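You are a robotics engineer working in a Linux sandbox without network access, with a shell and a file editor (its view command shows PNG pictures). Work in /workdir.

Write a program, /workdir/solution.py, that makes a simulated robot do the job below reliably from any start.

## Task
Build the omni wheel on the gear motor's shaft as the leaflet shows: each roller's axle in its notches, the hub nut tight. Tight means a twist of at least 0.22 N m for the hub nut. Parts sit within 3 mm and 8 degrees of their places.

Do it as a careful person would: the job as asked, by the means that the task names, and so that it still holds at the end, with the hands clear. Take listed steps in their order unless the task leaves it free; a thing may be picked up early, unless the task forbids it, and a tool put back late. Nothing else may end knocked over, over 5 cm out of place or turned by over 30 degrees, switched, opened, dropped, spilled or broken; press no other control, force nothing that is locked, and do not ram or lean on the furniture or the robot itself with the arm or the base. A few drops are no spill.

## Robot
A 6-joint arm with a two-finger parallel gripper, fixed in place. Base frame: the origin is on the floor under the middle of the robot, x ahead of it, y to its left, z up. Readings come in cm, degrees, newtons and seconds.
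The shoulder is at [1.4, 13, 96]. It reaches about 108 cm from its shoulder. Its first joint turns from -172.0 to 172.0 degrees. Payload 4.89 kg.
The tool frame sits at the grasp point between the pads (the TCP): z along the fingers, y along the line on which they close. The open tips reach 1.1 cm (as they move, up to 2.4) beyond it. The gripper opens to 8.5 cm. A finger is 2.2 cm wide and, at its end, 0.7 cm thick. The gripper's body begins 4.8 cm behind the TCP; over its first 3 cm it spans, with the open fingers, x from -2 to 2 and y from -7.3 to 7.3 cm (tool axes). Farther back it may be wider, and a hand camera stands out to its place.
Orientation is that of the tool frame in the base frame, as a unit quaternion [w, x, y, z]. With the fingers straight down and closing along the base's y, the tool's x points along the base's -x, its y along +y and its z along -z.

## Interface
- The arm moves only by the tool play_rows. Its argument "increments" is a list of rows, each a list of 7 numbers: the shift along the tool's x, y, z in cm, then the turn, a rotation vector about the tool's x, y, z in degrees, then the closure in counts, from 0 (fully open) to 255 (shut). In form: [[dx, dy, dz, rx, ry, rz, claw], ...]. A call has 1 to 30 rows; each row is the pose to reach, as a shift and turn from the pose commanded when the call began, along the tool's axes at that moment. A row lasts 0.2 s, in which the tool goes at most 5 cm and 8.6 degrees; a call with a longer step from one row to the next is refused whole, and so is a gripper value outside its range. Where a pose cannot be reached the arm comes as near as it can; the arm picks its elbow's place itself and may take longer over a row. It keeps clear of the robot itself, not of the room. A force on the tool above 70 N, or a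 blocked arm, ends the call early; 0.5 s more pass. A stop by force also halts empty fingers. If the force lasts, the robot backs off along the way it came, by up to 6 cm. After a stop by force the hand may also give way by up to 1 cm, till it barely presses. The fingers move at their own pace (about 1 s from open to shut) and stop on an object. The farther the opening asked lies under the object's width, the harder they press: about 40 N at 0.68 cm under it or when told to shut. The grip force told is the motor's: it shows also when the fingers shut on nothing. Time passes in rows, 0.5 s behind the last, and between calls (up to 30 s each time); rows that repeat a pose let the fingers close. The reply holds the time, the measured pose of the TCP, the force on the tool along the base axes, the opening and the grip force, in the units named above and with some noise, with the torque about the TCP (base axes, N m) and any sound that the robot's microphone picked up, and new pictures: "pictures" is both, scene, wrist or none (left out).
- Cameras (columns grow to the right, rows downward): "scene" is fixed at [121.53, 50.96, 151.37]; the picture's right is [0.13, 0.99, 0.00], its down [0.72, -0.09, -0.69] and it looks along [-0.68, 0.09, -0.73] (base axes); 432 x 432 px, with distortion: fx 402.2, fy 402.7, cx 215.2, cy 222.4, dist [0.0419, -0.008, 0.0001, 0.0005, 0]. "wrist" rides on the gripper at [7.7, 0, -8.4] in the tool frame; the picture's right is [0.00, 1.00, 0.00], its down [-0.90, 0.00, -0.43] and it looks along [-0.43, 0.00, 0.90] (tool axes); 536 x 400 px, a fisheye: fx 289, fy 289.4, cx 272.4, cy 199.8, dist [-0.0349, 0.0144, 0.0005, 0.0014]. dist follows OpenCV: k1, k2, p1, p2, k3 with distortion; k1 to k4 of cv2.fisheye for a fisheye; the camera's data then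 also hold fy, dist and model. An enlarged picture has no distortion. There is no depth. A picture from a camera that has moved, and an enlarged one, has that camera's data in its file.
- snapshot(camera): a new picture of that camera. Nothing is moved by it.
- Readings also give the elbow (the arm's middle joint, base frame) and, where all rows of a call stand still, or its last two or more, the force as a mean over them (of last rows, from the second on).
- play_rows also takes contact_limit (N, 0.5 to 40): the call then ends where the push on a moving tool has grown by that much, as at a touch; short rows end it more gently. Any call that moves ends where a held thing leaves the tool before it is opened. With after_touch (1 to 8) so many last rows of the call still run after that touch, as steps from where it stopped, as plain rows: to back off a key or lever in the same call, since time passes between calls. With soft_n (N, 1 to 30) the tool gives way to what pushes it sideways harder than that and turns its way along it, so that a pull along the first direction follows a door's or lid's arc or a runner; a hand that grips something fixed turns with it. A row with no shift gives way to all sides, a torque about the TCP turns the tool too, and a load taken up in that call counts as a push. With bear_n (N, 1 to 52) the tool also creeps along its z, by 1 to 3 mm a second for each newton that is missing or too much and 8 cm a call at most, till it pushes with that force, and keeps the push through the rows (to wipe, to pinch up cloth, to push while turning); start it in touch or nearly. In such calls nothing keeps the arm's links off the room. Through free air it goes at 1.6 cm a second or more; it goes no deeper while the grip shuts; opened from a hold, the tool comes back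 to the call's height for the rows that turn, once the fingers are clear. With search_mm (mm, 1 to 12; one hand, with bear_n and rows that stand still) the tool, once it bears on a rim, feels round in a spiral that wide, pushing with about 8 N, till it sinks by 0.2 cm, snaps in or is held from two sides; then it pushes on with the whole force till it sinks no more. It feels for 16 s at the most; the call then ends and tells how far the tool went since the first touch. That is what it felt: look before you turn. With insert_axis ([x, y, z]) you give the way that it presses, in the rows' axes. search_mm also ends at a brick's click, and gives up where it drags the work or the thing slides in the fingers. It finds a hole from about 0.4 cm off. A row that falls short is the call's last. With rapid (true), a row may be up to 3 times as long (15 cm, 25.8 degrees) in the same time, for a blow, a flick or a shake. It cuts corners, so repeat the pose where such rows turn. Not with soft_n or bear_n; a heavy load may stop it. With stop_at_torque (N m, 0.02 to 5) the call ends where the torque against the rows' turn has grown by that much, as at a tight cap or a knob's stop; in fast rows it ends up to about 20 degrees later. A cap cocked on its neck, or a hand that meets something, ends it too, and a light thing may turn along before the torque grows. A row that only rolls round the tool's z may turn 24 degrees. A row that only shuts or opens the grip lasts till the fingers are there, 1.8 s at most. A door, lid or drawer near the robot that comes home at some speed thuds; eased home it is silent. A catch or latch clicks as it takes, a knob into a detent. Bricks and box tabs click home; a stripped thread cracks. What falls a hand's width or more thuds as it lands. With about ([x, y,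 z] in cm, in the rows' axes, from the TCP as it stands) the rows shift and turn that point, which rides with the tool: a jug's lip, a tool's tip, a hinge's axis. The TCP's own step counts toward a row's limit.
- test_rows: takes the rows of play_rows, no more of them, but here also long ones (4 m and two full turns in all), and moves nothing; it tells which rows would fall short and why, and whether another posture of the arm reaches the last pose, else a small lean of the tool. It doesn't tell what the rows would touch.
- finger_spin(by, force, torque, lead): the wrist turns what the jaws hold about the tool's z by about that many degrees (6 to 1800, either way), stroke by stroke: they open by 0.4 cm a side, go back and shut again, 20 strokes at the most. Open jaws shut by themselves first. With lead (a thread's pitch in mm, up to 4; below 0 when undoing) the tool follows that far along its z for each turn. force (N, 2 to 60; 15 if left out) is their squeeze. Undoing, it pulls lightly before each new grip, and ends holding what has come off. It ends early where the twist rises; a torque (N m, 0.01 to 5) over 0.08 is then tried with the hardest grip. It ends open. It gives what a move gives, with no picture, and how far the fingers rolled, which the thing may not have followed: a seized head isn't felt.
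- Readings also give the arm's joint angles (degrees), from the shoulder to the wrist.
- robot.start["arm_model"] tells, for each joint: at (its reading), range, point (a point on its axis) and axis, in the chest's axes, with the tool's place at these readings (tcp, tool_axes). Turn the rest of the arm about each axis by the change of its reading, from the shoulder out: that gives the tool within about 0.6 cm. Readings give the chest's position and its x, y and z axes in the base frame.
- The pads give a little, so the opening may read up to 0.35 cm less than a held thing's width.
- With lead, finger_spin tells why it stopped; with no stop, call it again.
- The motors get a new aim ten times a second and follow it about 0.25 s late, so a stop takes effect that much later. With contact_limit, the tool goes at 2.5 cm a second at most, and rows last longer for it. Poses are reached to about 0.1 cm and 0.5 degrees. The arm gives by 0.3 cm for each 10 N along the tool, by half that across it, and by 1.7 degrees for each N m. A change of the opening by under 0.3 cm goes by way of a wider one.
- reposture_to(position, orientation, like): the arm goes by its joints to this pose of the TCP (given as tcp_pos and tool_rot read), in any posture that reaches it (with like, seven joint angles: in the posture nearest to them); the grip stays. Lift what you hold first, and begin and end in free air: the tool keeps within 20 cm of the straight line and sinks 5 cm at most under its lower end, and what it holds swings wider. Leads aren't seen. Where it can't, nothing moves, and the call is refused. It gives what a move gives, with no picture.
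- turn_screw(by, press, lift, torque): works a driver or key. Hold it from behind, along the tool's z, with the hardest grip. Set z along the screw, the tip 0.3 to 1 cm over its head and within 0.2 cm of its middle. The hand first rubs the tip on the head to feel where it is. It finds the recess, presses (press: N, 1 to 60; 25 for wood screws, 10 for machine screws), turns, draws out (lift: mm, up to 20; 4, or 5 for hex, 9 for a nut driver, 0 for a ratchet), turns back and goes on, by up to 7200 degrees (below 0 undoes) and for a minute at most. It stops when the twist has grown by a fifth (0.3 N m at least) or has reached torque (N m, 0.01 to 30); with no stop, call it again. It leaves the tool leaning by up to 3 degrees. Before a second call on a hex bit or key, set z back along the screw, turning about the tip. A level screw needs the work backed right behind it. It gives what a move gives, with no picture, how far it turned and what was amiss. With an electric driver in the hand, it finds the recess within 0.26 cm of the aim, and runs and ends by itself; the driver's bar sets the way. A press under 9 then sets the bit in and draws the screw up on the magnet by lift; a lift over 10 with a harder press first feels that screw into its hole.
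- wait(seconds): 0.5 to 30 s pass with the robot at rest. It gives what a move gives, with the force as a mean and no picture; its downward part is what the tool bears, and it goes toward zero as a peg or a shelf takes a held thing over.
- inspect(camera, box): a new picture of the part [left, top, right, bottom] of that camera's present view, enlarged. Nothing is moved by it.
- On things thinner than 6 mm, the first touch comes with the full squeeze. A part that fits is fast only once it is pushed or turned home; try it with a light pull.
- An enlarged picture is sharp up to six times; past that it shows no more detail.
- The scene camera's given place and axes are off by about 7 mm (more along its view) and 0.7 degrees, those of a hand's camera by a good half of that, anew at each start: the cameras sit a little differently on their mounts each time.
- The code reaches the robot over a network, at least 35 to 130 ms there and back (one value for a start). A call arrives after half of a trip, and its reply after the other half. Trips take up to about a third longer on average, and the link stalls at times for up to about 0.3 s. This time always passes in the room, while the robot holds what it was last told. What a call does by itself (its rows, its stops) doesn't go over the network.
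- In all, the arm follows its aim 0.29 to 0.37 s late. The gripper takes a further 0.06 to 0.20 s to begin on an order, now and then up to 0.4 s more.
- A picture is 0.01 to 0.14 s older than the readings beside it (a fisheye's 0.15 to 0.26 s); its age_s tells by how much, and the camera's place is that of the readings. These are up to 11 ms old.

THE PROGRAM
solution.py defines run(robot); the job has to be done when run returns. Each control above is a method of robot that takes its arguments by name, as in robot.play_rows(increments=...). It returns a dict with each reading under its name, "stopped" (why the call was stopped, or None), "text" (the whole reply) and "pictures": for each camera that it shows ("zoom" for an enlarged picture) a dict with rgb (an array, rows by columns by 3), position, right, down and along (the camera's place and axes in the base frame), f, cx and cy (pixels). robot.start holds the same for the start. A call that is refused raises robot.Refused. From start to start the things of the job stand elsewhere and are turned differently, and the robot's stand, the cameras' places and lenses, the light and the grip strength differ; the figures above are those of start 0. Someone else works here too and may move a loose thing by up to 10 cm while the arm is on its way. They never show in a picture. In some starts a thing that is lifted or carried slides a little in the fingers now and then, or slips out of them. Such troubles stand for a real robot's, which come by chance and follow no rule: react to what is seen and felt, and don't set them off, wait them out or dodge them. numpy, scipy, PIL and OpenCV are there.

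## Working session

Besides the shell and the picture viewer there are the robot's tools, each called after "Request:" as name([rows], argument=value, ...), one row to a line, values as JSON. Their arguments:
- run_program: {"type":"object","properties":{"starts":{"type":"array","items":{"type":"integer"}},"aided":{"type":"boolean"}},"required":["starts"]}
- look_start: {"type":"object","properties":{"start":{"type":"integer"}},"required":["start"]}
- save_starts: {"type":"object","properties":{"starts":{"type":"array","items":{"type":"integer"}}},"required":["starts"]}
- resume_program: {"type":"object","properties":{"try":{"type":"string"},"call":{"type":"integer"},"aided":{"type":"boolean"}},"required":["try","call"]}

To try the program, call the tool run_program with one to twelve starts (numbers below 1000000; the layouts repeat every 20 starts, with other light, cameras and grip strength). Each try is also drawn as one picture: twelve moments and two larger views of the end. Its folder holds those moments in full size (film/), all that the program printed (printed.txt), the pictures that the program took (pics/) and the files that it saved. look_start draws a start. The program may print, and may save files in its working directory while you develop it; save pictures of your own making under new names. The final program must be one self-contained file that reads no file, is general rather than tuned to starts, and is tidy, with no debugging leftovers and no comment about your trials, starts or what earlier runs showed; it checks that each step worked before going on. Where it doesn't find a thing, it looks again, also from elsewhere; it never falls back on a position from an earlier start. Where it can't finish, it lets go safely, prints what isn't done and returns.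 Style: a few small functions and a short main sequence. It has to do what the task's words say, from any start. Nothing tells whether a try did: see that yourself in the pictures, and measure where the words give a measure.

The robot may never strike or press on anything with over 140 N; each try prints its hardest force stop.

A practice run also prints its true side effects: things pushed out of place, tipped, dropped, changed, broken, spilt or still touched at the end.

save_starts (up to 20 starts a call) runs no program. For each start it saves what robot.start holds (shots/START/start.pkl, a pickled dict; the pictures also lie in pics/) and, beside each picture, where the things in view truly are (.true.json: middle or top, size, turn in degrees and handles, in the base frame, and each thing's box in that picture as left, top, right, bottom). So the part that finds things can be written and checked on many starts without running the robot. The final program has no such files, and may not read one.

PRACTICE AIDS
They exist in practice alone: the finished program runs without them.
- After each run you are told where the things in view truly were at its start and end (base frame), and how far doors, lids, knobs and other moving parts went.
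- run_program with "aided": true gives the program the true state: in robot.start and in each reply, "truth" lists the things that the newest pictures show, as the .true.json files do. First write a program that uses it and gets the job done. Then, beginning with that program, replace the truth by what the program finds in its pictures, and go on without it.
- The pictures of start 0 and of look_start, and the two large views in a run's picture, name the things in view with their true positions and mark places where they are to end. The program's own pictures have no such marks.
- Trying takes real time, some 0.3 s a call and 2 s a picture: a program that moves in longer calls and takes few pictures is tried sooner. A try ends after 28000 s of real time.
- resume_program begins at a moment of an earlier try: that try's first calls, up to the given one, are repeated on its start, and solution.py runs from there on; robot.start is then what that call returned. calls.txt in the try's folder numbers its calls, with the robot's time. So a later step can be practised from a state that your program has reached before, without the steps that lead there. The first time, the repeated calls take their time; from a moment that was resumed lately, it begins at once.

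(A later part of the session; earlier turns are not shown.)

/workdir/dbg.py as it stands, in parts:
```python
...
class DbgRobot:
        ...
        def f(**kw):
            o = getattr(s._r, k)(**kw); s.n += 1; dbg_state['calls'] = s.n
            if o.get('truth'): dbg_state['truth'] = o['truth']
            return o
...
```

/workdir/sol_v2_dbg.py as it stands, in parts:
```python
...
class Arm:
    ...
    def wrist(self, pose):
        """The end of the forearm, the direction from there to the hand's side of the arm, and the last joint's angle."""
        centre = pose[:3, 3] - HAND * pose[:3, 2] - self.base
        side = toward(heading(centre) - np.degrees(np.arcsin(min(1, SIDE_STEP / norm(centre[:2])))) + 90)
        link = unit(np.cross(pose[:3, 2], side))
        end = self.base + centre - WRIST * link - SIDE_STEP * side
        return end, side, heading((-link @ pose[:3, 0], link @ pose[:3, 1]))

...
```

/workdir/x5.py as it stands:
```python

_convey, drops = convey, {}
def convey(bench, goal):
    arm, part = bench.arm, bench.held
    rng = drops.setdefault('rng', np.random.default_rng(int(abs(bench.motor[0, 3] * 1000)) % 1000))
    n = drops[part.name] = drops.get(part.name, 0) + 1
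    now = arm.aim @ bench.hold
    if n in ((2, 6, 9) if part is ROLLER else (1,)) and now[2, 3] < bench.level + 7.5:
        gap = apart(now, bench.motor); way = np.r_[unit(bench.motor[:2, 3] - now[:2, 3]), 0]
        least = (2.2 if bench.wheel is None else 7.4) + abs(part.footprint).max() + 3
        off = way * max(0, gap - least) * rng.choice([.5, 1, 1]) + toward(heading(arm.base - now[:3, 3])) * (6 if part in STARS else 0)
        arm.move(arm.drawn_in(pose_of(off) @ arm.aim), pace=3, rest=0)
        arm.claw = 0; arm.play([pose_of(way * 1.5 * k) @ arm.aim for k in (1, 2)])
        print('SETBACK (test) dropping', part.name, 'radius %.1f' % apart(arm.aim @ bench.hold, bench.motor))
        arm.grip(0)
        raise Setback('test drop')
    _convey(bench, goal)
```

Request:
run_program(starts=[51,46,24,29,35,39], aided=true)

```text
start 51: the program ran to its end; ended at 1306 s after 702 calls; force stops 0; side effects: none; picture: runs/018_start51/film.png
truly, at the start (base frame, cm): notched hub middle [32.4, 62.7, 75.5], turned 92.0 degrees; hub cover middle [68.8, 63.1, 74.9], turned -64.0 degrees; roller middle [25.0, 45.9, 75.3], turned -74.0 degrees; roller middle [40.0, 47.5, 76.1], turned 0.0 degrees; roller middle [47.5, 62.1, 75.8], turned -93.0 degrees; roller middle [51.3, 55.3, 75.5], turned -15.0 degrees; roller middle [76.1, 45.5, 75.3], turned 43.0 degrees; roller middle [48.1, 44.2, 76.1], turned 167.0 degrees; hub nut middle [90.1, 60.3, 74.8], turned 158.0 degrees; thumb nut middle [18.5, 46.8, 74.8], turned -90.0 degrees; thumb nut middle [18.5, 52.8, 74.8], turned -90.0 degrees; stereo camera middle [8.5, 46.3, 75.3], turned 0.0 degrees; thumb nut middle [18.5, 58.8, 74.8], turned -90.0 degrees; stop cap middle [9.5, 52.8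, 75.2], turned 0.0 degrees; roller board middle [49.0, 47.5, 74.5], turned 0.0 degrees; camera mast middle [-3.2, 47.3, 79.9], turned 0.0 degrees
truly, at the end (base frame, cm): notched hub middle [53.0, 61.8, 83.1], turned 119.0 degrees; hub cover middle [53.0, 61.8, 83.7], turned 179.0 degrees; roller middle [56.0, 67.0, 82.4], turned -120.0 degrees; roller middle [50.1, 67.0, 82.4], turned -61.0 degrees; roller middle [47.0, 61.8, 82.4], turned -1.0 degrees; roller middle [49.9, 56.6, 82.4], turned -120.0 degrees; roller middle [56.0, 56.6, 82.4], turned 120.0 degrees; roller middle [59.0, 61.6, 82.4], turned 0.0 degrees; hub nut middle [53.0, 61.8, 85.5], turned -150.0 degrees; roller board middle [49.0, 47.5, 74.5], turned 0.0 degrees; leaflet middle [43.9, 90.3, 87.3], turned 18.0 degrees; laser scanner middle [19.5, 67.8, 75.9], turned 0.0 degrees; thumb nut middle [18.5, 58.8, 74.8], turned -90.0 degrees
SETBACK (test) dropping roller radius 4.3
SETBACK clear_motor test drop 76
SETBACK (test) dropping hub radius 12.8
SETBACK mount_hub test drop 145
SETBACK (test) dropping roller radius 9.5
SETBACK mount_rollers test drop 286
SETBACK (test) dropping roller radius 8.2
SETBACK mount_rollers test drop 375
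SETBACK (test) dropping cover radius 9.1
SETBACK mount_cover test drop 507
SETBACK (test) dropping nut radius 20.1
SETBACK mount_nut test drop 589
Done: the wheel is built and its nut is tight.

start 46: the program ran to its end; ended at 1383 s after 861 calls; force stops 0; side effects: none; picture: runs/018_start46/film.png
truly, at the start (base frame, cm): notched hub middle [69.1, 28.5, 75.5], turned 86.0 degrees; hub cover middle [97.2, 0.6, 74.9], turned -177.0 degrees; roller middle [52.0, 23.9, 75.3], turned -49.0 degrees; roller middle [76.6, 10.3, 75.9], turned -60.0 degrees; roller middle [52.1, 19.9, 75.3], turned -29.0 degrees; roller middle [61.1, 9.7, 76.2], turned -81.0 degrees; roller middle [79.4, 2.7, 75.5], turned 134.0 degrees; roller middle [88.9, -13.2, 75.3], turned -57.0 degrees; hub nut middle [91.5, 15.4, 74.8], turned 102.0 degrees; thumb nut middle [46.2, 27.1, 74.8], turned -135.0 degrees; camera mast middle [31.2, 42.8, 79.9], turned -45.0 degrees; thumb nut middle [50.4, 31.3, 74.8], turned -135.0 degrees; stereo camera middle [38.7, 33.8, 75.3], turned -45.0 degrees; stop cap middle [44.1, 37.7, 75.2], turned -45.0 degrees; thumb nut middle [54.7, 35.6, 74.8], turned -135.0 degrees; laser scanner middle [61.7, 41.2, 75.9], turned -45.0 degrees
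truly, at the end (base frame, cm): notched hub middle [81.2, 13.3, 83.1], turned 12.0 degrees; hub cover middle [81.2, 13.3, 83.8], turned 71.0 degrees; roller middle [75.4, 12.0, 82.4], turned 11.0 degrees; roller middle [83.0, 19.0, 82.4], turned -108.0 degrees; roller middle [85.1, 8.7, 82.4], turned -49.0 degrees; roller middle [77.2, 17.7, 82.4], turned -48.0 degrees; roller middle [87.0, 14.4, 82.4], turned 12.0 degrees; roller middle [79.3, 7.6, 82.4], turned -108.0 degrees; hub nut middle [90.8, 19.4, 74.8], turned -163.0 degrees
SETBACK (test) dropping roller radius 4.3
SETBACK clear_motor test drop 77
SETBACK (test) dropping nut radius 4.0
SETBACK clear_motor test drop 153
SETBACK (test) dropping hub radius 12.4
SETBACK mount_hub test drop 199
SETBACK (test) dropping roller radius 9.5
SETBACK mount_rollers test drop 339
SETBACK (test) dropping roller radius 9.5
SETBACK mount_rollers test drop 419
SETBACK (test) dropping cover radius 10.6
SETBACK mount_cover test drop 581
SETBACK mount_nut no loose nut is in sight 656
SETBACK mount_nut no loose nut is in sight 689
SETBACK mount_nut no loose nut is in sight 722
SETBACK mount_nut no loose nut is in sight 755
SETBACK mount_nut no loose nut is in sight 788
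SETBACK mount_nut no loose nut is in sight 821
SETBACK mount_nut no loose nut is in sight 854
Not done: screw the nut tight. The trouble: no loose nut is in sight.

start 24: the program ran to its end; ended at 1306 s after 725 calls; force stops 0; side effects: none; picture: runs/018_start24/film.png
truly, at the start (base frame, cm): notched hub middle [32.2, 64.8, 75.5], turned -178.0 degrees; hub cover middle [72.0, 69.5, 74.9], turned -87.0 degrees; roller middle [24.9, 48.2, 75.3], turned -42.0 degrees; roller middle [44.2, 66.3, 75.3], turned -51.0 degrees; roller middle [47.3, 57.6, 75.7], turned 76.0 degrees; roller middle [64.5, 62.8, 75.4], turned -175.0 degrees; roller middle [58.4, 71.0, 75.3], turned -118.0 degrees; roller middle [71.9, 50.9, 75.3], turned 89.0 degrees; hub nut middle [84.4, 52.6, 74.8], turned 5.0 degrees; camera mast middle [-3.2, 47.3, 79.9], turned 0.0 degrees; antenna middle [-8.5, 47.3, 79.2], turned -90.0 degrees; stop cap middle [9.5, 52.8, 75.2], turned 0.0 degrees; stereo camera middle [8.5, 46.3, 75.3], turned 0.0 degrees; top deck middle [3.8, 66.8, 76.7], turned 0.0 degrees; thumb nut middle [18.5, 52.8, 74.8], turned -90.0 degrees; thumb nut middle [18.5, 58.8, 74.8], turned -90.0 degrees
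truly, at the end (base frame, cm): notched hub middle [53.0, 61.8, 83.1], turned 122.0 degrees; hub cover middle [53.0, 61.8, 83.7], turned -178.0 degrees; roller middle [47.0, 61.7, 82.4], turned 1.0 degrees; roller middle [49.9, 66.9, 82.4], turned -58.0 degrees; roller middle [55.9, 67.1, 82.4], turned 62.0 degrees; roller middle [56.2, 56.7, 82.4], turned -58.0 degrees; roller middle [59.0, 61.9, 82.4], turned 2.0 degrees; roller middle [50.1, 56.6, 82.4], turned 62.0 degrees; hub nut middle [53.0, 61.8, 85.5], turned 36.0 degrees; roller board middle [49.0, 47.4, 74.5], turned 0.0 degrees; leaflet middle [45.8, 90.2, 87.3], turned 7.0 degrees; laser scanner middle [19.5, 67.8, 75.9], turned 0.0 degrees; thumb nut middle [18.5, 58.8, 74.8], turned -90.0 degrees
SETBACK clear_motor the fingers missed the roller 48
SETBACK (test) dropping roller radius 4.3
SETBACK clear_motor test drop 119
SETBACK (test) dropping hub radius 12.3
SETBACK mount_hub test drop 213
SETBACK (test) dropping roller radius 9.5
SETBACK mount_rollers test drop 324
SETBACK (test) dropping roller radius 9.5
SETBACK mount_rollers test drop 410
SETBACK (test) dropping cover radius 9.5
SETBACK mount_cover test drop 553
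SETBACK (test) dropping nut radius 19.2
SETBACK mount_nut test drop 636
Done: the wheel is built and its nut is tight.

start 29: the program ran to its end; ended at 1289 s after 712 calls; force stops 0; side effects: none; picture: runs/018_start29/film.png
truly, at the start (base frame, cm): notched hub middle [31.1, 56.6, 75.5], turned -13.0 degrees; hub cover middle [73.2, 61.5, 74.9], turned -89.0 degrees; roller middle [46.0, 46.8, 75.3], turned 68.0 degrees; roller middle [45.5, 64.7, 75.3], turned -116.0 degrees; roller middle [20.3, 40.5, 75.3], turned 57.0 degrees; roller middle [60.0, 59.2, 75.3], turned -6.0 degrees; roller middle [52.5, 43.0, 76.2], turned -27.0 degrees; roller middle [67.2, 36.2, 75.3], turned -65.0 degrees; hub nut middle [62.6, 50.6, 74.8], turned 148.0 degrees; camera mast middle [-8.2, 42.3, 79.9], turned 0.0 degrees; stop cap middle [4.5, 47.8, 75.2], turned 0.0 degrees; stereo camera middle [3.5, 41.3, 75.3], turned 0.0 degrees; thumb nut middle [13.5, 41.8, 74.8], turned -90.0 degrees; thumb nut middle [13.5, 47.8, 74.8], turned -90.0 degrees; thumb nut middle [13.5, 53.8, 74.8], turned -90.0 degrees; antenna middle [-13.5, 42.3, 79.2], turned -90.0 degrees
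truly, at the end (base frame, cm): notched hub middle [48.0, 56.8, 83.1], turned -63.0 degrees; hub cover middle [48.0, 56.8, 83.7], turned 177.0 degrees; roller middle [51.2, 61.9, 82.4], turned -123.0 degrees; roller middle [45.2, 62.1, 82.4], turned -63.0 degrees; roller middle [42.0, 57.0, 82.4], turned -3.0 degrees; roller middle [53.9, 56.4, 82.4], turned -3.0 degrees; roller middle [50.8, 51.5, 82.4], turned -63.0 degrees; roller middle [44.8, 51.8, 82.4], turned 57.0 degrees; hub nut middle [48.0, 56.8, 85.5], turned 50.0 degrees; roller board middle [47.3, 41.5, 74.5], turned 4.0 degrees; leaflet middle [50.5, 87.9, 87.3], turned -10.0 degrees; laser scanner middle [14.5, 62.8, 75.9], turned 0.0 degrees; thumb nut middle [13.5, 53.8, 74.8], turned -90.0 degrees
SETBACK (test) dropping roller radius 4.3
SETBACK clear_motor test drop 76
SETBACK (test) dropping hub radius 13.1
SETBACK mount_hub test drop 171
SETBACK (test) dropping roller radius 12.0
SETBACK mount_rollers test drop 282
SETBACK (test) dropping roller radius 9.5
SETBACK mount_rollers test drop 367
SETBACK (test) dropping cover radius 10.0
SETBACK mount_cover test drop 558
SETBACK (test) dropping nut radius 10.9
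SETBACK mount_nut test drop 644
Done: the wheel is built and its nut is tight.

start 35: the program ran to its end; ended at 1263 s after 698 calls; force stops 0; side effects: none; picture: runs/018_start35/film.png
truly, at the start (base frame, cm): notched hub middle [73.1, 18.1, 75.5], turned -30.0 degrees; hub cover middle [106.4, -17.0, 74.9], turned 123.0 degrees; roller middle [76.1, 1.2, 75.3], turned 6.0 degrees; roller middle [57.1, 0.1, 75.3], turned -132.0 degrees; roller middle [85.9, 6.4, 75.9], turned -128.0 degrees; roller middle [82.0, -16.9, 76.1], turned 135.0 degrees; roller middle [76.9, -9.9, 76.1], turned -45.0 degrees; roller middle [65.5, 9.4, 75.3], turned -151.0 degrees; hub nut middle [92.0, -10.4, 74.8], turned -57.0 degrees; roller board middle [70.5, -3.5, 74.5], turned -45.0 degrees; thumb nut middle [49.7, 16.5, 74.8], turned -135.0 degrees; thumb nut middle [53.9, 20.7, 74.8], turned -135.0 degrees
truly, at the end (base frame, cm): notched hub middle [84.7, 2.7, 83.1], turned -46.0 degrees; hub cover middle [84.7, 2.7, 83.7], turned 134.0 degrees; roller middle [83.1, -3.1, 82.4], turned 75.0 degrees; roller middle [86.4, 8.5, 82.4], turned -106.0 degrees; roller middle [80.5, 7.0, 82.4], turned -46.0 degrees; roller middle [88.8, -1.6, 82.4], turned -46.0 degrees; roller middle [90.6, 4.2, 82.4], turned 15.0 degrees; roller middle [78.9, 1.3, 82.4], turned -166.0 degrees; hub nut middle [84.7, 2.7, 85.5], turned -65.0 degrees; roller board middle [70.5, -3.5, 74.5], turned -45.0 degrees; leaflet middle [110.3, 14.0, 87.3], turned -53.0 degrees; laser scanner middle [65.3, 30.6, 75.9], turned -45.0 degrees; thumb nut middle [58.2, 25.0, 74.8], turned -135.0 degrees
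SETBACK (test) dropping roller radius 2.5
SETBACK clear_motor test drop 76
SETBACK (test) dropping hub radius 10.9
SETBACK mount_hub test drop 147
SETBACK (test) dropping roller radius 9.5
SETBACK mount_rollers test drop 237
SETBACK (test) dropping roller radius 10.7
SETBACK mount_rollers test drop 337
SETBACK (test) dropping cover radius 14.8
SETBACK mount_cover test drop 522
SETBACK (test) dropping nut radius 9.2
SETBACK mount_nut test drop 610
Done: the wheel is built and its nut is tight.

start 39: the program ran to its end; ended at 1291 s after 807 calls; force stops 0; side effects: none; picture: runs/018_start39/film.png
truly, at the start (base frame, cm): notched hub middle [32.5, 69.5, 75.5], turned -88.0 degrees; hub cover middle [73.6, 66.6, 74.9], turned -46.0 degrees; roller middle [26.4, 62.1, 75.3], turned -90.0 degrees; roller middle [45.7, 54.5, 76.1], turned 71.0 degrees; roller middle [50.7, 72.9, 75.6], turned -163.0 degrees; roller middle [20.2, 53.3, 75.5], turned 89.0 degrees; roller middle [58.6, 66.9, 75.3], turned 87.0 degrees; roller middle [63.1, 47.8, 75.3], turned -45.0 degrees; hub nut middle [68.0, 49.3, 74.8], turned -52.0 degrees; roller board middle [40.2, 52.3, 74.5], turned -4.0 degrees; thumb nut middle [13.5, 51.8, 74.8], turned -90.0 degrees; thumb nut middle [13.5, 57.8, 74.8], turned -90.0 degrees
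truly, at the end (base frame, cm): notched hub middle [48.0, 66.8, 83.1], turned -179.0 degrees; hub cover middle [48.0, 66.8, 83.8], turned 1.0 degrees; roller middle [50.9, 72.0, 82.4], turned -119.0 degrees; roller middle [51.2, 61.7, 82.4], turned 121.0 degrees; roller middle [44.9, 72.0, 82.4], turned 121.0 degrees; roller middle [45.0, 61.5, 82.4], turned 61.0 degrees; roller middle [42.0, 66.6, 82.4], turned -179.0 degrees; roller middle [54.0, 66.8, 82.4], turned 1.0 degrees; hub nut middle [60.0, 53.3, 75.3], turned 47.0 degrees
SETBACK (test) dropping roller radius 4.3
SETBACK clear_motor test drop 78
SETBACK (test) dropping hub radius 13.6
SETBACK mount_hub test drop 150
SETBACK (test) dropping roller radius 9.5
SETBACK mount_rollers test drop 291
SETBACK (test) dropping roller radius 9.5
SETBACK mount_rollers test drop 376
SETBACK (test) dropping cover radius 14.8
SETBACK mount_cover test drop 510
SETBACK (test) dropping nut radius 9.2
SETBACK mount_nut test drop 597
SETBACK mount_nut no loose nut is in sight 635
SETBACK mount_nut no loose nut is in sight 668
SETBACK mount_nut no loose nut is in sight 701
SETBACK mount_nut no loose nut is in sight 734
SETBACK mount_nut no loose nut is in sight 767
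SETBACK mount_nut no loose nut is in sight 800
Not done: screw the nut tight. The trouble: no loose nut is in sight.
```

```bash
cd /workdir; for s in 46 39; do grep -A400 'STEP mount_nut' runs/018_start$s/log.txt | grep -E '^(survey|locate|on motor|SETB)' | head -9 | cut -c1-120; done; grep -E '^(survey|locate nut|STEP|aside|SETB)' runs/018_start46/log.txt | head -22 | cut -c1-100; python3 - <<'EOF'
import cv2,glob,numpy as np
ims=[]
for s in (46,39):
    r=f'runs/018_start{s}'
    ims.append(cv2.resize(cv2.imread(sorted(glob.glob(r+'/dbg/*chart.jpg'))[-1])[140:420,140:420],(400,400)))
    fs=sorted(glob.glob(r+'/pics/*wrist.png'),key=lambda f:int(f.split('/')[-1].split('_')[0]))
    ims+=[cv2.imread(fs[-5]),cv2.imread(fs[-4] if s==46 else fs[-8])]
cv2.imwrite('v/m.png',np.vstack([np.hstack(ims[:3]),np.hstack(ims[3:])]))
EOF
```

```text
survey {'plate': 1, 'hub': 0, 'cover': 0, 'roller': 1, 'nut': 0}
SETBACK mount_nut no loose nut is in sight 656
survey {'plate': 1, 'hub': 0, 'cover': 0, 'roller': 1, 'nut': 0}
SETBACK mount_nut no loose nut is in sight 689
survey {'plate': 1, 'hub': 0, 'cover': 0, 'roller': 1, 'nut': 0}
SETBACK mount_nut no loose nut is in sight 722
survey {'plate': 1, 'hub': 0, 'cover': 0, 'roller': 1, 'nut': 0}
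SETBACK mount_nut no loose nut is in sight 755
survey {'plate': 1, 'hub': 0, 'cover': 0, 'roller': 1, 'nut': 0}
locate nut [67.83 49.24 74.40 | 0.0 0.0 0.0] 1.0
SETBACK (test) dropping nut radius 9.2
SETBACK mount_nut test drop 597
survey {'plate': 1, 'hub': 0, 'cover': 0, 'roller': 1, 'nut': 0}
SETBACK mount_nut no loose nut is in sight 635
survey {'plate': 1, 'hub': 0, 'cover': 0, 'roller': 1, 'nut': 0}
SETBACK mount_nut no loose nut is in sight 668
survey {'plate': 1, 'hub': 0, 'cover': 0, 'roller': 1, 'nut': 0}
SETBACK mount_nut no loose nut is in sight 701
STEP calibrate 0
STEP find_motor 21
survey {'plate': 1, 'hub': 1, 'cover': 1, 'roller': 7, 'nut': 1}
STEP clear_motor 38
aside [85.84 -0.06 75.23 | 40.9 0.0 0.0] [-0.00 0.00 0.02 | 0.2 -0.1 0.1]
SETBACK (test) dropping roller radius 4.3
SETBACK clear_motor test drop 77
survey {'plate': 1, 'hub': 1, 'cover': 1, 'roller': 7, 'nut': 1}
aside [81.65 27.28 75.23 | -164.7 0.0 0.0] [-0.00 -0.04 0.06 | -0.2 0.1 -0.3]
locate nut [91.32 15.39 74.34 | 0.0 0.0 0.0] 0.98
SETBACK (test) dropping nut radius 4.0
SETBACK clear_motor test drop 153
survey {'plate': 1, 'hub': 1, 'cover': 1, 'roller': 7, 'nut': 0}
STEP mount_hub 183
SETBACK (test) dropping hub radius 12.4
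SETBACK mount_hub test drop 199
survey {'plate': 1, 'hub': 1, 'cover': 1, 'roller': 7, 'nut': 0}
STEP mount_rollers 261
SETBACK (test) dropping roller radius 9.5
SETBACK mount_rollers test drop 339
aside [59.65 25.53 75.23 | 38.3 0.0 0.0] [-0.02 -0.07 0.03 | -0.0 -0.1 -0.1]
SETBACK (test) dropping roller radius 9.5
```

View /workdir/v/m.png

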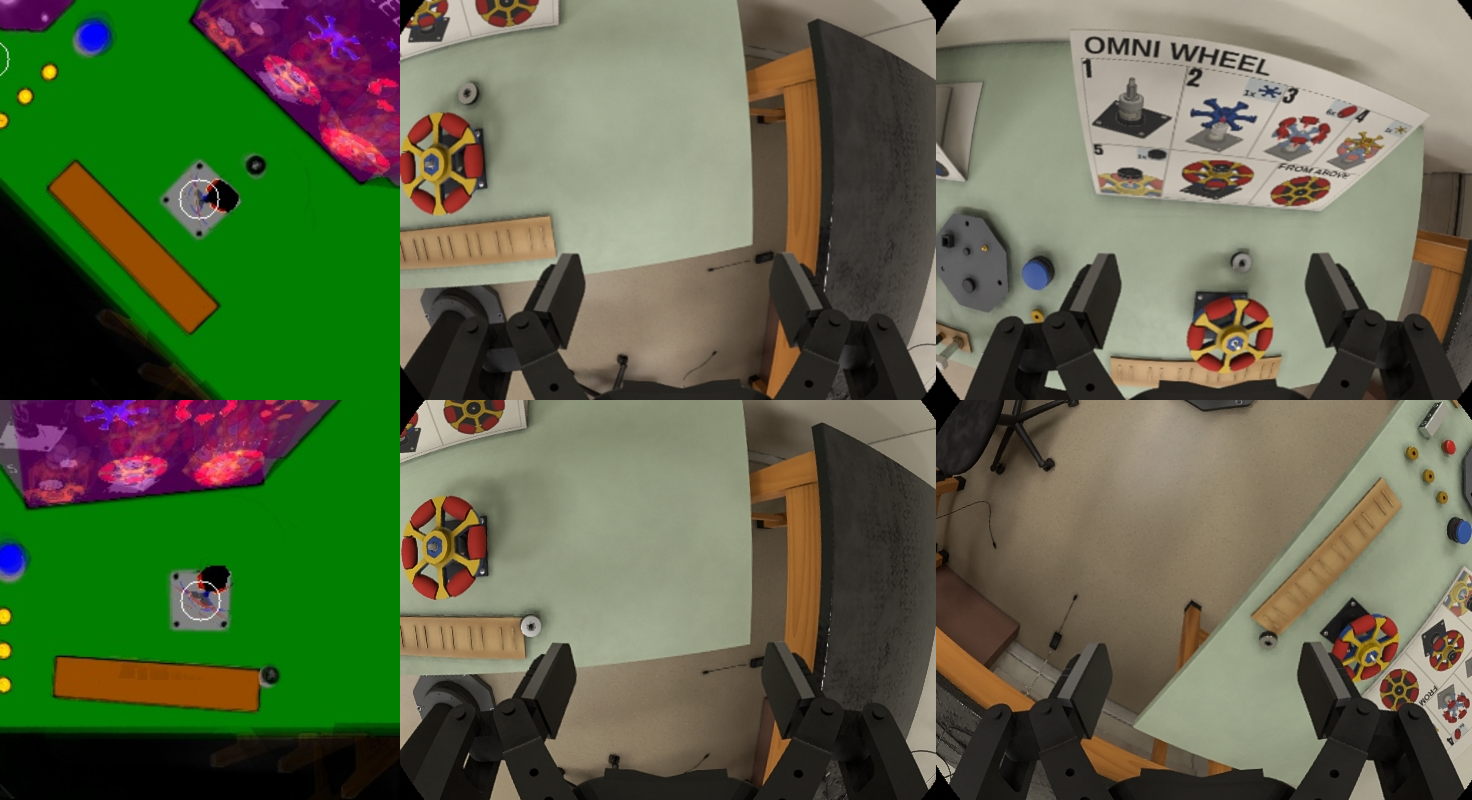

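```bash
cd /workdir && ls && cat mk.sh && wc -l p1_sight.py p2_arm.py p3_job.py && cat p1_sight.py
```

```text
an5.py
an5b.py
base.py
cal1.py
cal2.py
col.py
dbg.py
e1.py
e2.py
e3.py
e4.py
e5.py
e6.py
ed.py
eng.py
gv.py
meas.py
mk.sh
mod.py
mont.py
ov.py
p1_sight.py
p2_arm.py
p3_job.py
p4_test.py
pics
runs
shots
sol_v1_dbg.py
sol_v2_dbg.py
solution.py
start0
t1.py
t2.py
t3.py
v
x0.py
x1.py
x2.py
x3.py
x4.py
x5.py
cd /workdir; cat p1_sight.py p2_arm.py p3_job.py $1 dbg.py > solution.py && python3 -c "import solution"
  377 p1_sight.py
  165 p2_arm.py
  669 p3_job.py
 1211 total
"""Builds the omni wheel on the gear motor: hub, six rollers, cover, nut.

Lengths are in cm. A pose is a 4 x 4 matrix in the base frame.
"""
from collections import namedtuple
from contextlib import suppress
from dataclasses import make_dataclass
from itertools import product

import cv2
import numpy as np
from numpy.linalg import inv, norm
from scipy.spatial.transform import Rotation

# The kit. Heights on the motor count from the bench top, those on the wheel from the hub's underside.
HUB_ARM = [(2.876, 0.42), (5.332, 0.422), (6.993, 1.364), (7.219, 0.595)]
COVER_ARM = [(2.872, 0.418), (5.487, 0.418), (6.935, 1.252), (7.13, 0.58)]
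ROLLER_MID, ROLLER_END, ROLLER_HALF = 1.393, 1.083, 2.115
PLATE_HALF, GEARBOX_RADIUS, NUT_RADIUS, NUT_WIDTH = 5.0, 1.85, 1.735, 3.55
GEARBOX_TOP, SHOULDER, HEX_TOP, SHAFT_TIP = 6.95, 7.6, 10.5, 12.1
ARMS_TOP, BOSS_TOP, COVER_HEIGHT = 1.2, 3.0, 1.9
AXLE_RADIUS, AXLE_HEIGHT = 6.0, 0.78
THREAD, PITCH_MM, TIGHT_NM = 0.7, 1.25, 0.22

# The robot.
UPPER_ARM, FOREARM, SIDE_STEP, WRIST, HAND = 42.5, 39.2, 13.4, 10.0, 24.2
CAMERA_AT, CAMERA_TILT = (7.69, 0.0, -8.42), 25.5
BENCH_BELOW_CHEST = 22.0
OPEN = 8.53

# Heights over the bench of the empty hand and of a carried part's underside; the hand's distance before a grasp.
TRAVEL, CARRY, OVER_SHAFT, READY = 17.0, 4.5, SHAFT_TIP + 1.2, 6.0
# Something large on the bench is taken for a card that rises so steeply from its edge, to this height.
CARD_SLOPE, CARD_HEIGHT = 2.0, 28.0
TRIES = 7


class Setback(Exception):
    """A step did not work out and has to be begun anew."""


# ---------------------------------------------------------------- geometry

def pose_of(shift=(0, 0, 0), turn=(0, 0, 0)):
    """A pose from a shift and a rotation vector in degrees."""
    pose = np.eye(4)
    pose[:3, :3] = cv2.Rodrigues(np.radians(np.array(turn, float)))[0]
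    pose[:3, 3] = shift
    return pose


def spin(degrees):
    return pose_of(turn=(0, 0, degrees))


def raised(pose, height):
    return pose_of((0, 0, height)) @ pose


def turn_of(pose):
    return Rotation.from_matrix(pose[:3, :3]).as_rotvec(degrees=True)


def carry(pose, points):
    return np.asarray(points, float) @ pose[:3, :3].T + pose[:3, 3]


def unit(v):
    return v / (norm(v, axis=-1, keepdims=True) + 1e-12)


def heading(v):
    return np.degrees(np.arctan2(v[1], v[0]))


def toward(degrees):
    return np.array([np.cos(np.radians(degrees)), np.sin(np.radians(degrees)), 0.0])


def wrap(degrees, period=360):
    return (degrees + period / 2) % period - period / 2


def slant(axis):
    """Degrees between an axis and straight up."""
    return np.degrees(np.arccos(np.clip(axis[2], -1, 1)))


def apart(a, b):
    """Level distance between two poses."""
    return norm(a[:2, 3] - b[:2, 3])


def circle(radius, count):
    angles = np.arange(count) * 2 * np.pi / count
    return radius * np.c_[np.cos(angles), np.sin(angles)]


def star(half_arm):
    arm = np.vstack([np.array(half_arm) * [1, -1], half_arm[::-1]])
    return np.vstack([arm @ spin(60 * k)[:2, :2].T for k in range(6)])


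# ---------------------------------------------------------------- outlines of the parts

def rim(polygon, height, eye, counts, near_side=False):
    """Points and tangents on a level polygon's edges, on those that face away from the eye or toward it."""
    points, tangents = [], []
    for i, (a, b) in enumerate(zip(polygon, np.roll(polygon, -1, 0))):
        count = counts[i % len(counts)]
        points += [[*(a + (b - a) * (k + 1) / (count + 1)), height] for k in range(count)]
        tangents += [[*unit(b - a), 0]] * count
    points, tangents = np.array(points), np.array(tangents)
    facing = np.cross(unit(eye - points), tangents)[:, 2]
    keep = facing > 0.3 if near_side else facing < 0.05
    return points[keep], tangents[keep]


def star_outline(half_arm, height):
    return lambda eye: rim(star(half_arm), height, eye, [8, 4, 2, 3, 2, 4, 8, 7])


def gearbox_outline(eye):
    return rim(circle(GEARBOX_RADIUS, 96), GEARBOX_TOP, eye, [1])


def nut_outline(eye):
    top = rim(circle(NUT_RADIUS, 96), 1.57, eye, [1])
    foot = rim(circle(NUT_RADIUS, 96), 0.25, eye, [1], near_side=True)
    return np.vstack([top[0], foot[0]]), np.vstack([top[1], foot[1]])


def roller_outline(eye):
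    """The barrel's silhouette; its axle lies along x."""
    bulge = (ROLLER_MID - ROLLER_END) / ROLLER_HALF ** 2
    along = np.tile(np.linspace(-0.92, 0.92, 24) * ROLLER_HALF, 2)
    radius = ROLLER_MID - bulge * along ** 2
    grazing = np.arccos(np.clip((radius - 2 * bulge * along * (eye[0] - along)) / norm(eye[1:]), -1, 1))
    angle = np.arctan2(eye[2], eye[1]) + grazing * np.repeat([1, -1], 24)
    points = [np.c_[along, radius * np.cos(angle), radius * np.sin(angle)]]
    tangents = [unit(np.cross(eye - points[0], np.c_[2 * bulge * along, np.cos(angle), np.sin(angle)]))]
    ring = circle(1, 36)
    for end in (-1, 1):
        edge = np.c_[np.full(36, end * ROLLER_HALF), ROLLER_END * ring]
        sight = unit(eye - edge)
        side = (sight * np.c_[np.full(36, 2 * bulge * end * ROLLER_HALF), ring]).sum(1)
        face = sight[:, 0] * end
        keep = (side > 0.1) & (face < 0) | (side < -0.1) & (face > 0.3)
        points.append(edge[keep])
        tangents.append((np.c_[np.zeros(36), -ring[:, 1], ring[:, 0]] * np.sign(sight[:, :1]))[keep])
    return np.vstack(points), np.vstack(tangents)


# rest: height of the part's origin when it lies on the bench; period: degrees after which it looks the same;
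# rough: how far its true edge may lie from the outline; slack and slide: how far it may be shifted and turned
# from where it is expected, on the bench and in the fingers.
Part = make_dataclass("Part", "name colour outline footprint rest period rough slack slide".split(), eq=False)
BARREL = np.array([(-2.1, -1.1), (-0.8, -1.4), (0.8, -1.4), (2.1, -1.1)])
SQUARE = np.array([(1, -1), (1, 1), (-1, 1), (-1, -1)])
HUB = Part("hub", "blue", star_outline(HUB_ARM, 1.15), star(HUB_ARM), 0.0, 60, 0.05,
           (1, 1, 1, 8, 8, 6), (0.5, 0.5, 0.5, 5, 5, 5))
COVER = Part("cover", "yellow", star_outline(COVER_ARM, 0.46), star(COVER_ARM), 0.0, 60, 0.05, HUB.slack, HUB.slide)
ROLLER = Part("roller", "red", roller_outline, np.vstack([BARREL, -BARREL]), 1.3, 180, 0.05,
              (1, 1, 1, 0, 15, 15), (0.5, 0.2, 0.5, 0, 10, 3))
NUT = Part("nut", "dark", nut_outline, circle(1.8, 24), 0.0, 5, 0.1, (1, 1, 1, 0, 0, 0), (0.01, 0.01, 0.5, 0, 0, 0))
PLATE = Part("plate", "dark", None, PLATE_HALF * SQUARE, 0.0, 90, None, None, None)
GEARBOX = Part("gearbox", "bright", gearbox_outline, circle(GEARBOX_RADIUS, 24), 0.0, 5, 0.04, (1, 1, 0, 0, 0, 0), None)
STARS = (HUB, COVER)


# ---------------------------------------------------------------- pictures

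CONTRAST = {"blue": (-1, 0, 1), "red": (1, -1.3, 0), "yellow": (0.5, 0.5, -1), "dark": (-0.3, -0.4, -0.3),
            "bright": (0, 0.5, 0.5)}


def ramp(x, zero, one):
    return np.clip((x - zero) / (one - zero), 0, 1)


def likeness(pixels, colour):
    """0 to 1 for each pixel; pixels are scaled so that the bench top reads (1, 1, 1)."""
    light = pixels.mean(-1) + 0.01
    r, g, b = np.moveaxis(pixels + 0.01, -1, 0) / (3 * light)
    if colour == "blue":
        return ramp(b - r, 0.10, 0.28)
    if colour == "red":
        return ramp(r - g, 0.20, 0.38)
    if colour == "yellow":
        return ramp(g - b, 0.15, 0.27) * ramp(g, 0.3, 0.35)
    if colour == "dark":
        return ramp(light, 0.55, 0.35) * ramp(abs(r - b), 0.25, 0.15)
    if colour == "bright":
        return ramp(light * (g + b), 0.27, 0.42)
    if colour == "wood":
        return ramp(r - b, 0.12, 0.16) * ramp(r - b, 0.42, 0.34) * ramp(r - g, 0.28, 0.2)
    return ramp(g, 0.318, 0.326) * ramp(abs(r - b), 0.07, 0.04) * ramp(light, 0.4, 0.55)


class Shot:
    """A picture with its camera. mount is the error of the camera's given place: shift, then turn."""

    def __init__(self, picture, bench_colour, mount):
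        self.picture, self.mount = picture, mount
        self.given = np.eye(4)
        self.given[:3, :3] = Rotation.from_matrix(np.array([picture[k] for k in ("right", "down", "along")]).T).as_matrix()
        self.given[:3, 3] = picture["position"]
        self.tool = self.given @ inv(pose_of(CAMERA_AT, (0, -CAMERA_TILT, 0)) @ spin(90))
        self.pixels = picture["rgb"].astype(np.float32) / np.float32(bench_colour)
        sample = self.pixels[::4, ::4].reshape(-1, 3)
        light = sample.mean(1)
        bench = (np.ptp(sample, axis=1) < 0.06 * light) & (light > 0.45)
        if bench.sum() > 100:
            self.pixels /= np.median(light[bench])

    def camera(self, mount=None):
        mount = self.mount if mount is None else mount
        return self.given @ pose_of(mount[:3], mount[3:])

    def project(self, points, mount=None):
        pic = self.picture
        seen = carry(inv(self.camera(mount)), points)
        off = norm(seen[..., :2], axis=-1, keepdims=True) + 1e-9
        fisheye = pic.get("model") == "fisheye"
        bend = np.arctan2(off, seen[..., 2:]) if fisheye else off / np.maximum(seen[..., 2:], 1e-3)
        factors = list(pic.get("dist", ()))[:4 if fisheye else 2]
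        bend = bend * (1 + sum(k * np.minimum(bend, 1.6) ** (2 * i + 2) for i, k in enumerate(factors)))
        return seen[..., :2] / off * bend * [pic["f"], pic.get("fy", pic["f"])] + [pic["cx"] - 0.5, pic["cy"] - 0.5]

    def sample(self, at):
        at = np.clip(at, -1e4, 1e4).astype(np.float32)
        return cv2.remap(self.pixels, at[..., 0], at[..., 1], cv2.INTER_LINEAR, borderMode=cv2.BORDER_REPLICATE)

    def inside(self, at, border=4):
        return ((at > border) & (at < np.array(self.pixels.shape[1::-1]) - 1 - border)).all(-1)

    def clear(self, points):
        """Which points are in the picture and, in a hand camera's, not behind the open fingers."""
        good = self.inside(self.project(points))
        if self.picture.get("model") == "radial":
            return good
        seen = unit(carry(inv(self.camera()), points))
        between = (abs(seen[..., 0]) < 0.24) & (seen[..., 1] < 0.5)
        return good & (seen[..., 2] > 0.55) & ((seen[..., 1] < 0.11) | between)


class Chart:
    """The view from straight above onto a level plane, merged from several shots, colour by colour."""

    def __init__(self, shots, centre, half, step=0.25, wheel=None):
        ticks = np.arange(-half, half, step)
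        x, y = np.meshgrid(centre[0] + ticks, centre[1] + ticks)
        self.points, self.step = np.dstack([x, y, np.full_like(x, centre[2])]), step
        self.layers = {colour: np.zeros(x.shape, np.float32) for colour in ("blue", "red", "yellow", "dark", "wood", "bench")}
        total = np.full(x.shape, 1e-6, np.float32)
        for shot in shots:
            sight = unit(shot.camera()[:3, 3] - self.points)
            weight = shot.clear(self.points) * sight[..., 2] ** 4
            if wheel is not None:
                passes = self.points + sight * (wheel[2, 3] + 1 - centre[2]) / sight[..., 2:]
                weight *= norm(passes[..., :2] - wheel[:2, 3], axis=-1) > 8.2
            pixels = shot.sample(shot.project(self.points))
            total += weight
            for colour, layer in self.layers.items():
                layer += weight * likeness(pixels, colour)
        for layer in self.layers.values():
            layer /= total
        self.seen = total > 0.01

    def distance_to(self, mask):
        return cv2.distanceTransform(np.uint8(~mask), cv2.DIST_L2, 5) * self.step

    def cells(self, points):
        """Indices of the cells under these points."""
        at = np.clip((points[..., :2] - self.points[0, 0, :2]) / self.step, 0, len(self.points) - 1).astype(int)
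        return at[..., 1], at[..., 0]

    def regions(self):
        """The bench top's extent, and where on it something large stands, such as the leaflet."""
        bare = self.distance_to(self.layers["bench"] < 0.6) > 1.5
        _, labels, sizes, _ = cv2.connectedComponentsWithStats(np.uint8(bare))
        large = np.isin(labels, np.flatnonzero(sizes[:, cv2.CC_STAT_AREA] * self.step ** 2 > 150)) & bare
        top = np.zeros(bare.shape, np.uint8)
        if large.any():
            cv2.fillConvexPoly(top, cv2.convexHull(cv2.findNonZero(np.uint8(large))), 1)
        covered = (self.distance_to(bare) > 2) & self.seen
        core = (self.distance_to(~covered) > 7) & (self.distance_to(top == 0) > 3)
        return self.distance_to(top > 0) < 3, covered & (self.distance_to(core) < 10)

    def stencils(self, part, yaw):
        """The part's footprint and a band round it, each summing to one."""
        size = int(abs(part.footprint).max() * 1.45 / self.step) + int(1 / self.step)
        body = np.zeros((2 * size + 1,) * 2, np.uint8)
        corners = part.footprint @ spin(yaw)[:2, :2].T / self.step + size
        cv2.fillPoly(body, [np.int32(corners * 16)], 1, shift=4)
        gap = cv2.distanceTransform(1 - body, cv2.DIST_L2, 3) * self.step
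        band = (gap > 0.3) & (gap < 1.1)
        return np.float32(body / body.sum()), np.float32(band / band.sum())

    def find(self, part, least=0.4):
        """Level poses at which the part's footprint shows, the best first."""
        own = self.layers[part.colour]
        plain = self.layers["bench"] + self.layers["wood"]
        foreign = own + (0.6 if part.colour == "dark" else 0.1) * (1 - np.minimum(plain, 1))
        yaws = np.arange(0, part.period, 10 if part is ROLLER else 5)
        scores = np.array([cv2.filter2D(own, -1, body) - cv2.filter2D(foreign, -1, band)
                           for body, band in (self.stencils(part, yaw) for yaw in yaws)])
        score, found = scores.max(0), []
        while score.max() > least:
            at = np.unravel_index(score.argmax(), score.shape)
            found.append(pose_of(self.points[at], (0, 0, yaws[scores[(slice(None), *at)].argmax()])))
            dbg_scores.append(round(float(score.max()), 2))  #DBG
            local = carry(inv(found[-1]), self.points)[..., :2]
            score[(abs(local) < abs(part.footprint).max(0) + 0.9).all(-1)] = 0
        return found


def trace(shot, part, pose, reach):
    """Seeks the part's edge across its expected outline. Gives the points with a hit, the hits, their normals,
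    the pixels per cm and how many points were tried."""
    eye = carry(inv(pose), shot.camera()[:3, 3])
    points, tangents = part.outline(eye)
    at = shot.project(carry(pose, points))
    run = unit(shot.project(carry(pose, points + 0.01 * tangents)) - at)
    normals = np.c_[-run[:, 1], run[:, 0]]
    scale = shot.picture["f"] / norm(eye)
    span, k = max(3, int(reach * scale)), 4
    offsets = np.arange(-span - k, span + k + 1)
    profiles = shot.sample(at[:, None] + normals[:, None] * offsets[:, None])
    sums = np.cumsum(np.pad(likeness(profiles, part.colour), ((0, 0), (1, 0))), 1)
    i, rows = np.arange(k, len(offsets) - k), np.arange(len(points))
    steps = (sums[:, i] - sums[:, i - k] - sums[:, i + k + 1] + sums[:, i + 1]) / k
    best = np.argmax(steps - 0.15 * abs(offsets[i]) / span, 1)
    window = profiles[rows[:, None], best[:, None] + np.arange(2 * k + 1)] @ np.float32(CONTRAST[part.colour])
    fall = np.maximum(-np.diff(window), 0) ** 2
    hits = at + normals * (offsets[best] + fall @ (np.arange(2 * k) + 0.5) / (fall.sum(1) + 1e-9))[:, None]
    good = (steps[rows, best] > 0.55) & shot.inside(hits)
    return points[good], hits[good], normals[good], scale, max(shot.inside(at).sum(), len(points) / 2)


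def fit(shots, part, guess, slack, reach=0.8, mount_slack=(0,) * 6):
    """The pose that lays the part's outline on its edges in all shots, the share of the outline that fits in
    the worst shot, and the camera's mount. slack: how far each of shift and turn may differ from the guess."""
    start = np.r_[np.zeros(6), shots[0].mount]
    spread = np.r_[slack, mount_slack].astype(float)
    free, x = np.flatnonzero(spread), start.copy()

    def misses(x):
        pose = guess @ pose_of(x[:3], x[3:6])
        return [((shot.project(carry(pose, points), x[6:]) - hits) * normals).sum(1) / scale
                for shot, (points, hits, normals, scale, _) in zip(shots, marks)]

    for width in reach * np.array([1, 1, 0.6, 0.35, 0.2, 0.1, 0.07]):
        marks = [trace(shot, part, guess @ pose_of(x[:3], x[3:6]), max(width, 2 * part.rough)) for shot in shots]
        noise = max(width / 4, part.rough / 2.5)
        for _ in range(3):
            miss = np.concatenate(misses(x))
            slopes = np.array([np.concatenate(misses(x + 1e-3 * np.eye(12)[i])) - miss for i in free]) / 1e-3
            weights = 1 / (noise ** 2 + miss ** 2)
            x[free] -= np.linalg.solve(slopes * weights @ slopes.T + np.diag(spread[free] ** -2),
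                                       slopes @ (weights * miss) + (x - start)[free] / spread[free] ** 2)
        if any(mount_slack):
            shots[0].mount[:] = x[6:]
    share = min((abs(miss) < part.rough).sum() / mark[4] for miss, mark in zip(misses(x), marks))
    dbg_fit(shots, part, guess @ pose_of(x[:3], x[3:6]), share)  #DBG
    return guess @ pose_of(x[:3], x[3:6]), share


def hexagon_yaw(shots, centres):
    """The heading of a corner of the shaft's hexagon, from the directions of the edges on its top."""
    x, y = np.meshgrid(*[np.arange(-0.9, 0.9, 0.01)] * 2)
    band, total = (np.hypot(x, y) > 0.54) & (np.hypot(x, y) < 0.72), 0
    for shot, centre in zip(shots, centres):
        grey = cv2.GaussianBlur(shot.sample(shot.project(centre + np.dstack([x, y, 0 * x]))).mean(-1), (0, 0), 1.5)
        slope = cv2.Scharr(grey, -1, 1, 0) + 1j * cv2.Scharr(grey, -1, 0, 1)
        total += (abs(slope) ** 2 * np.exp(6j * np.angle(slope)))[band].sum()
    return np.degrees(np.angle(total)) / 6 + 30
```

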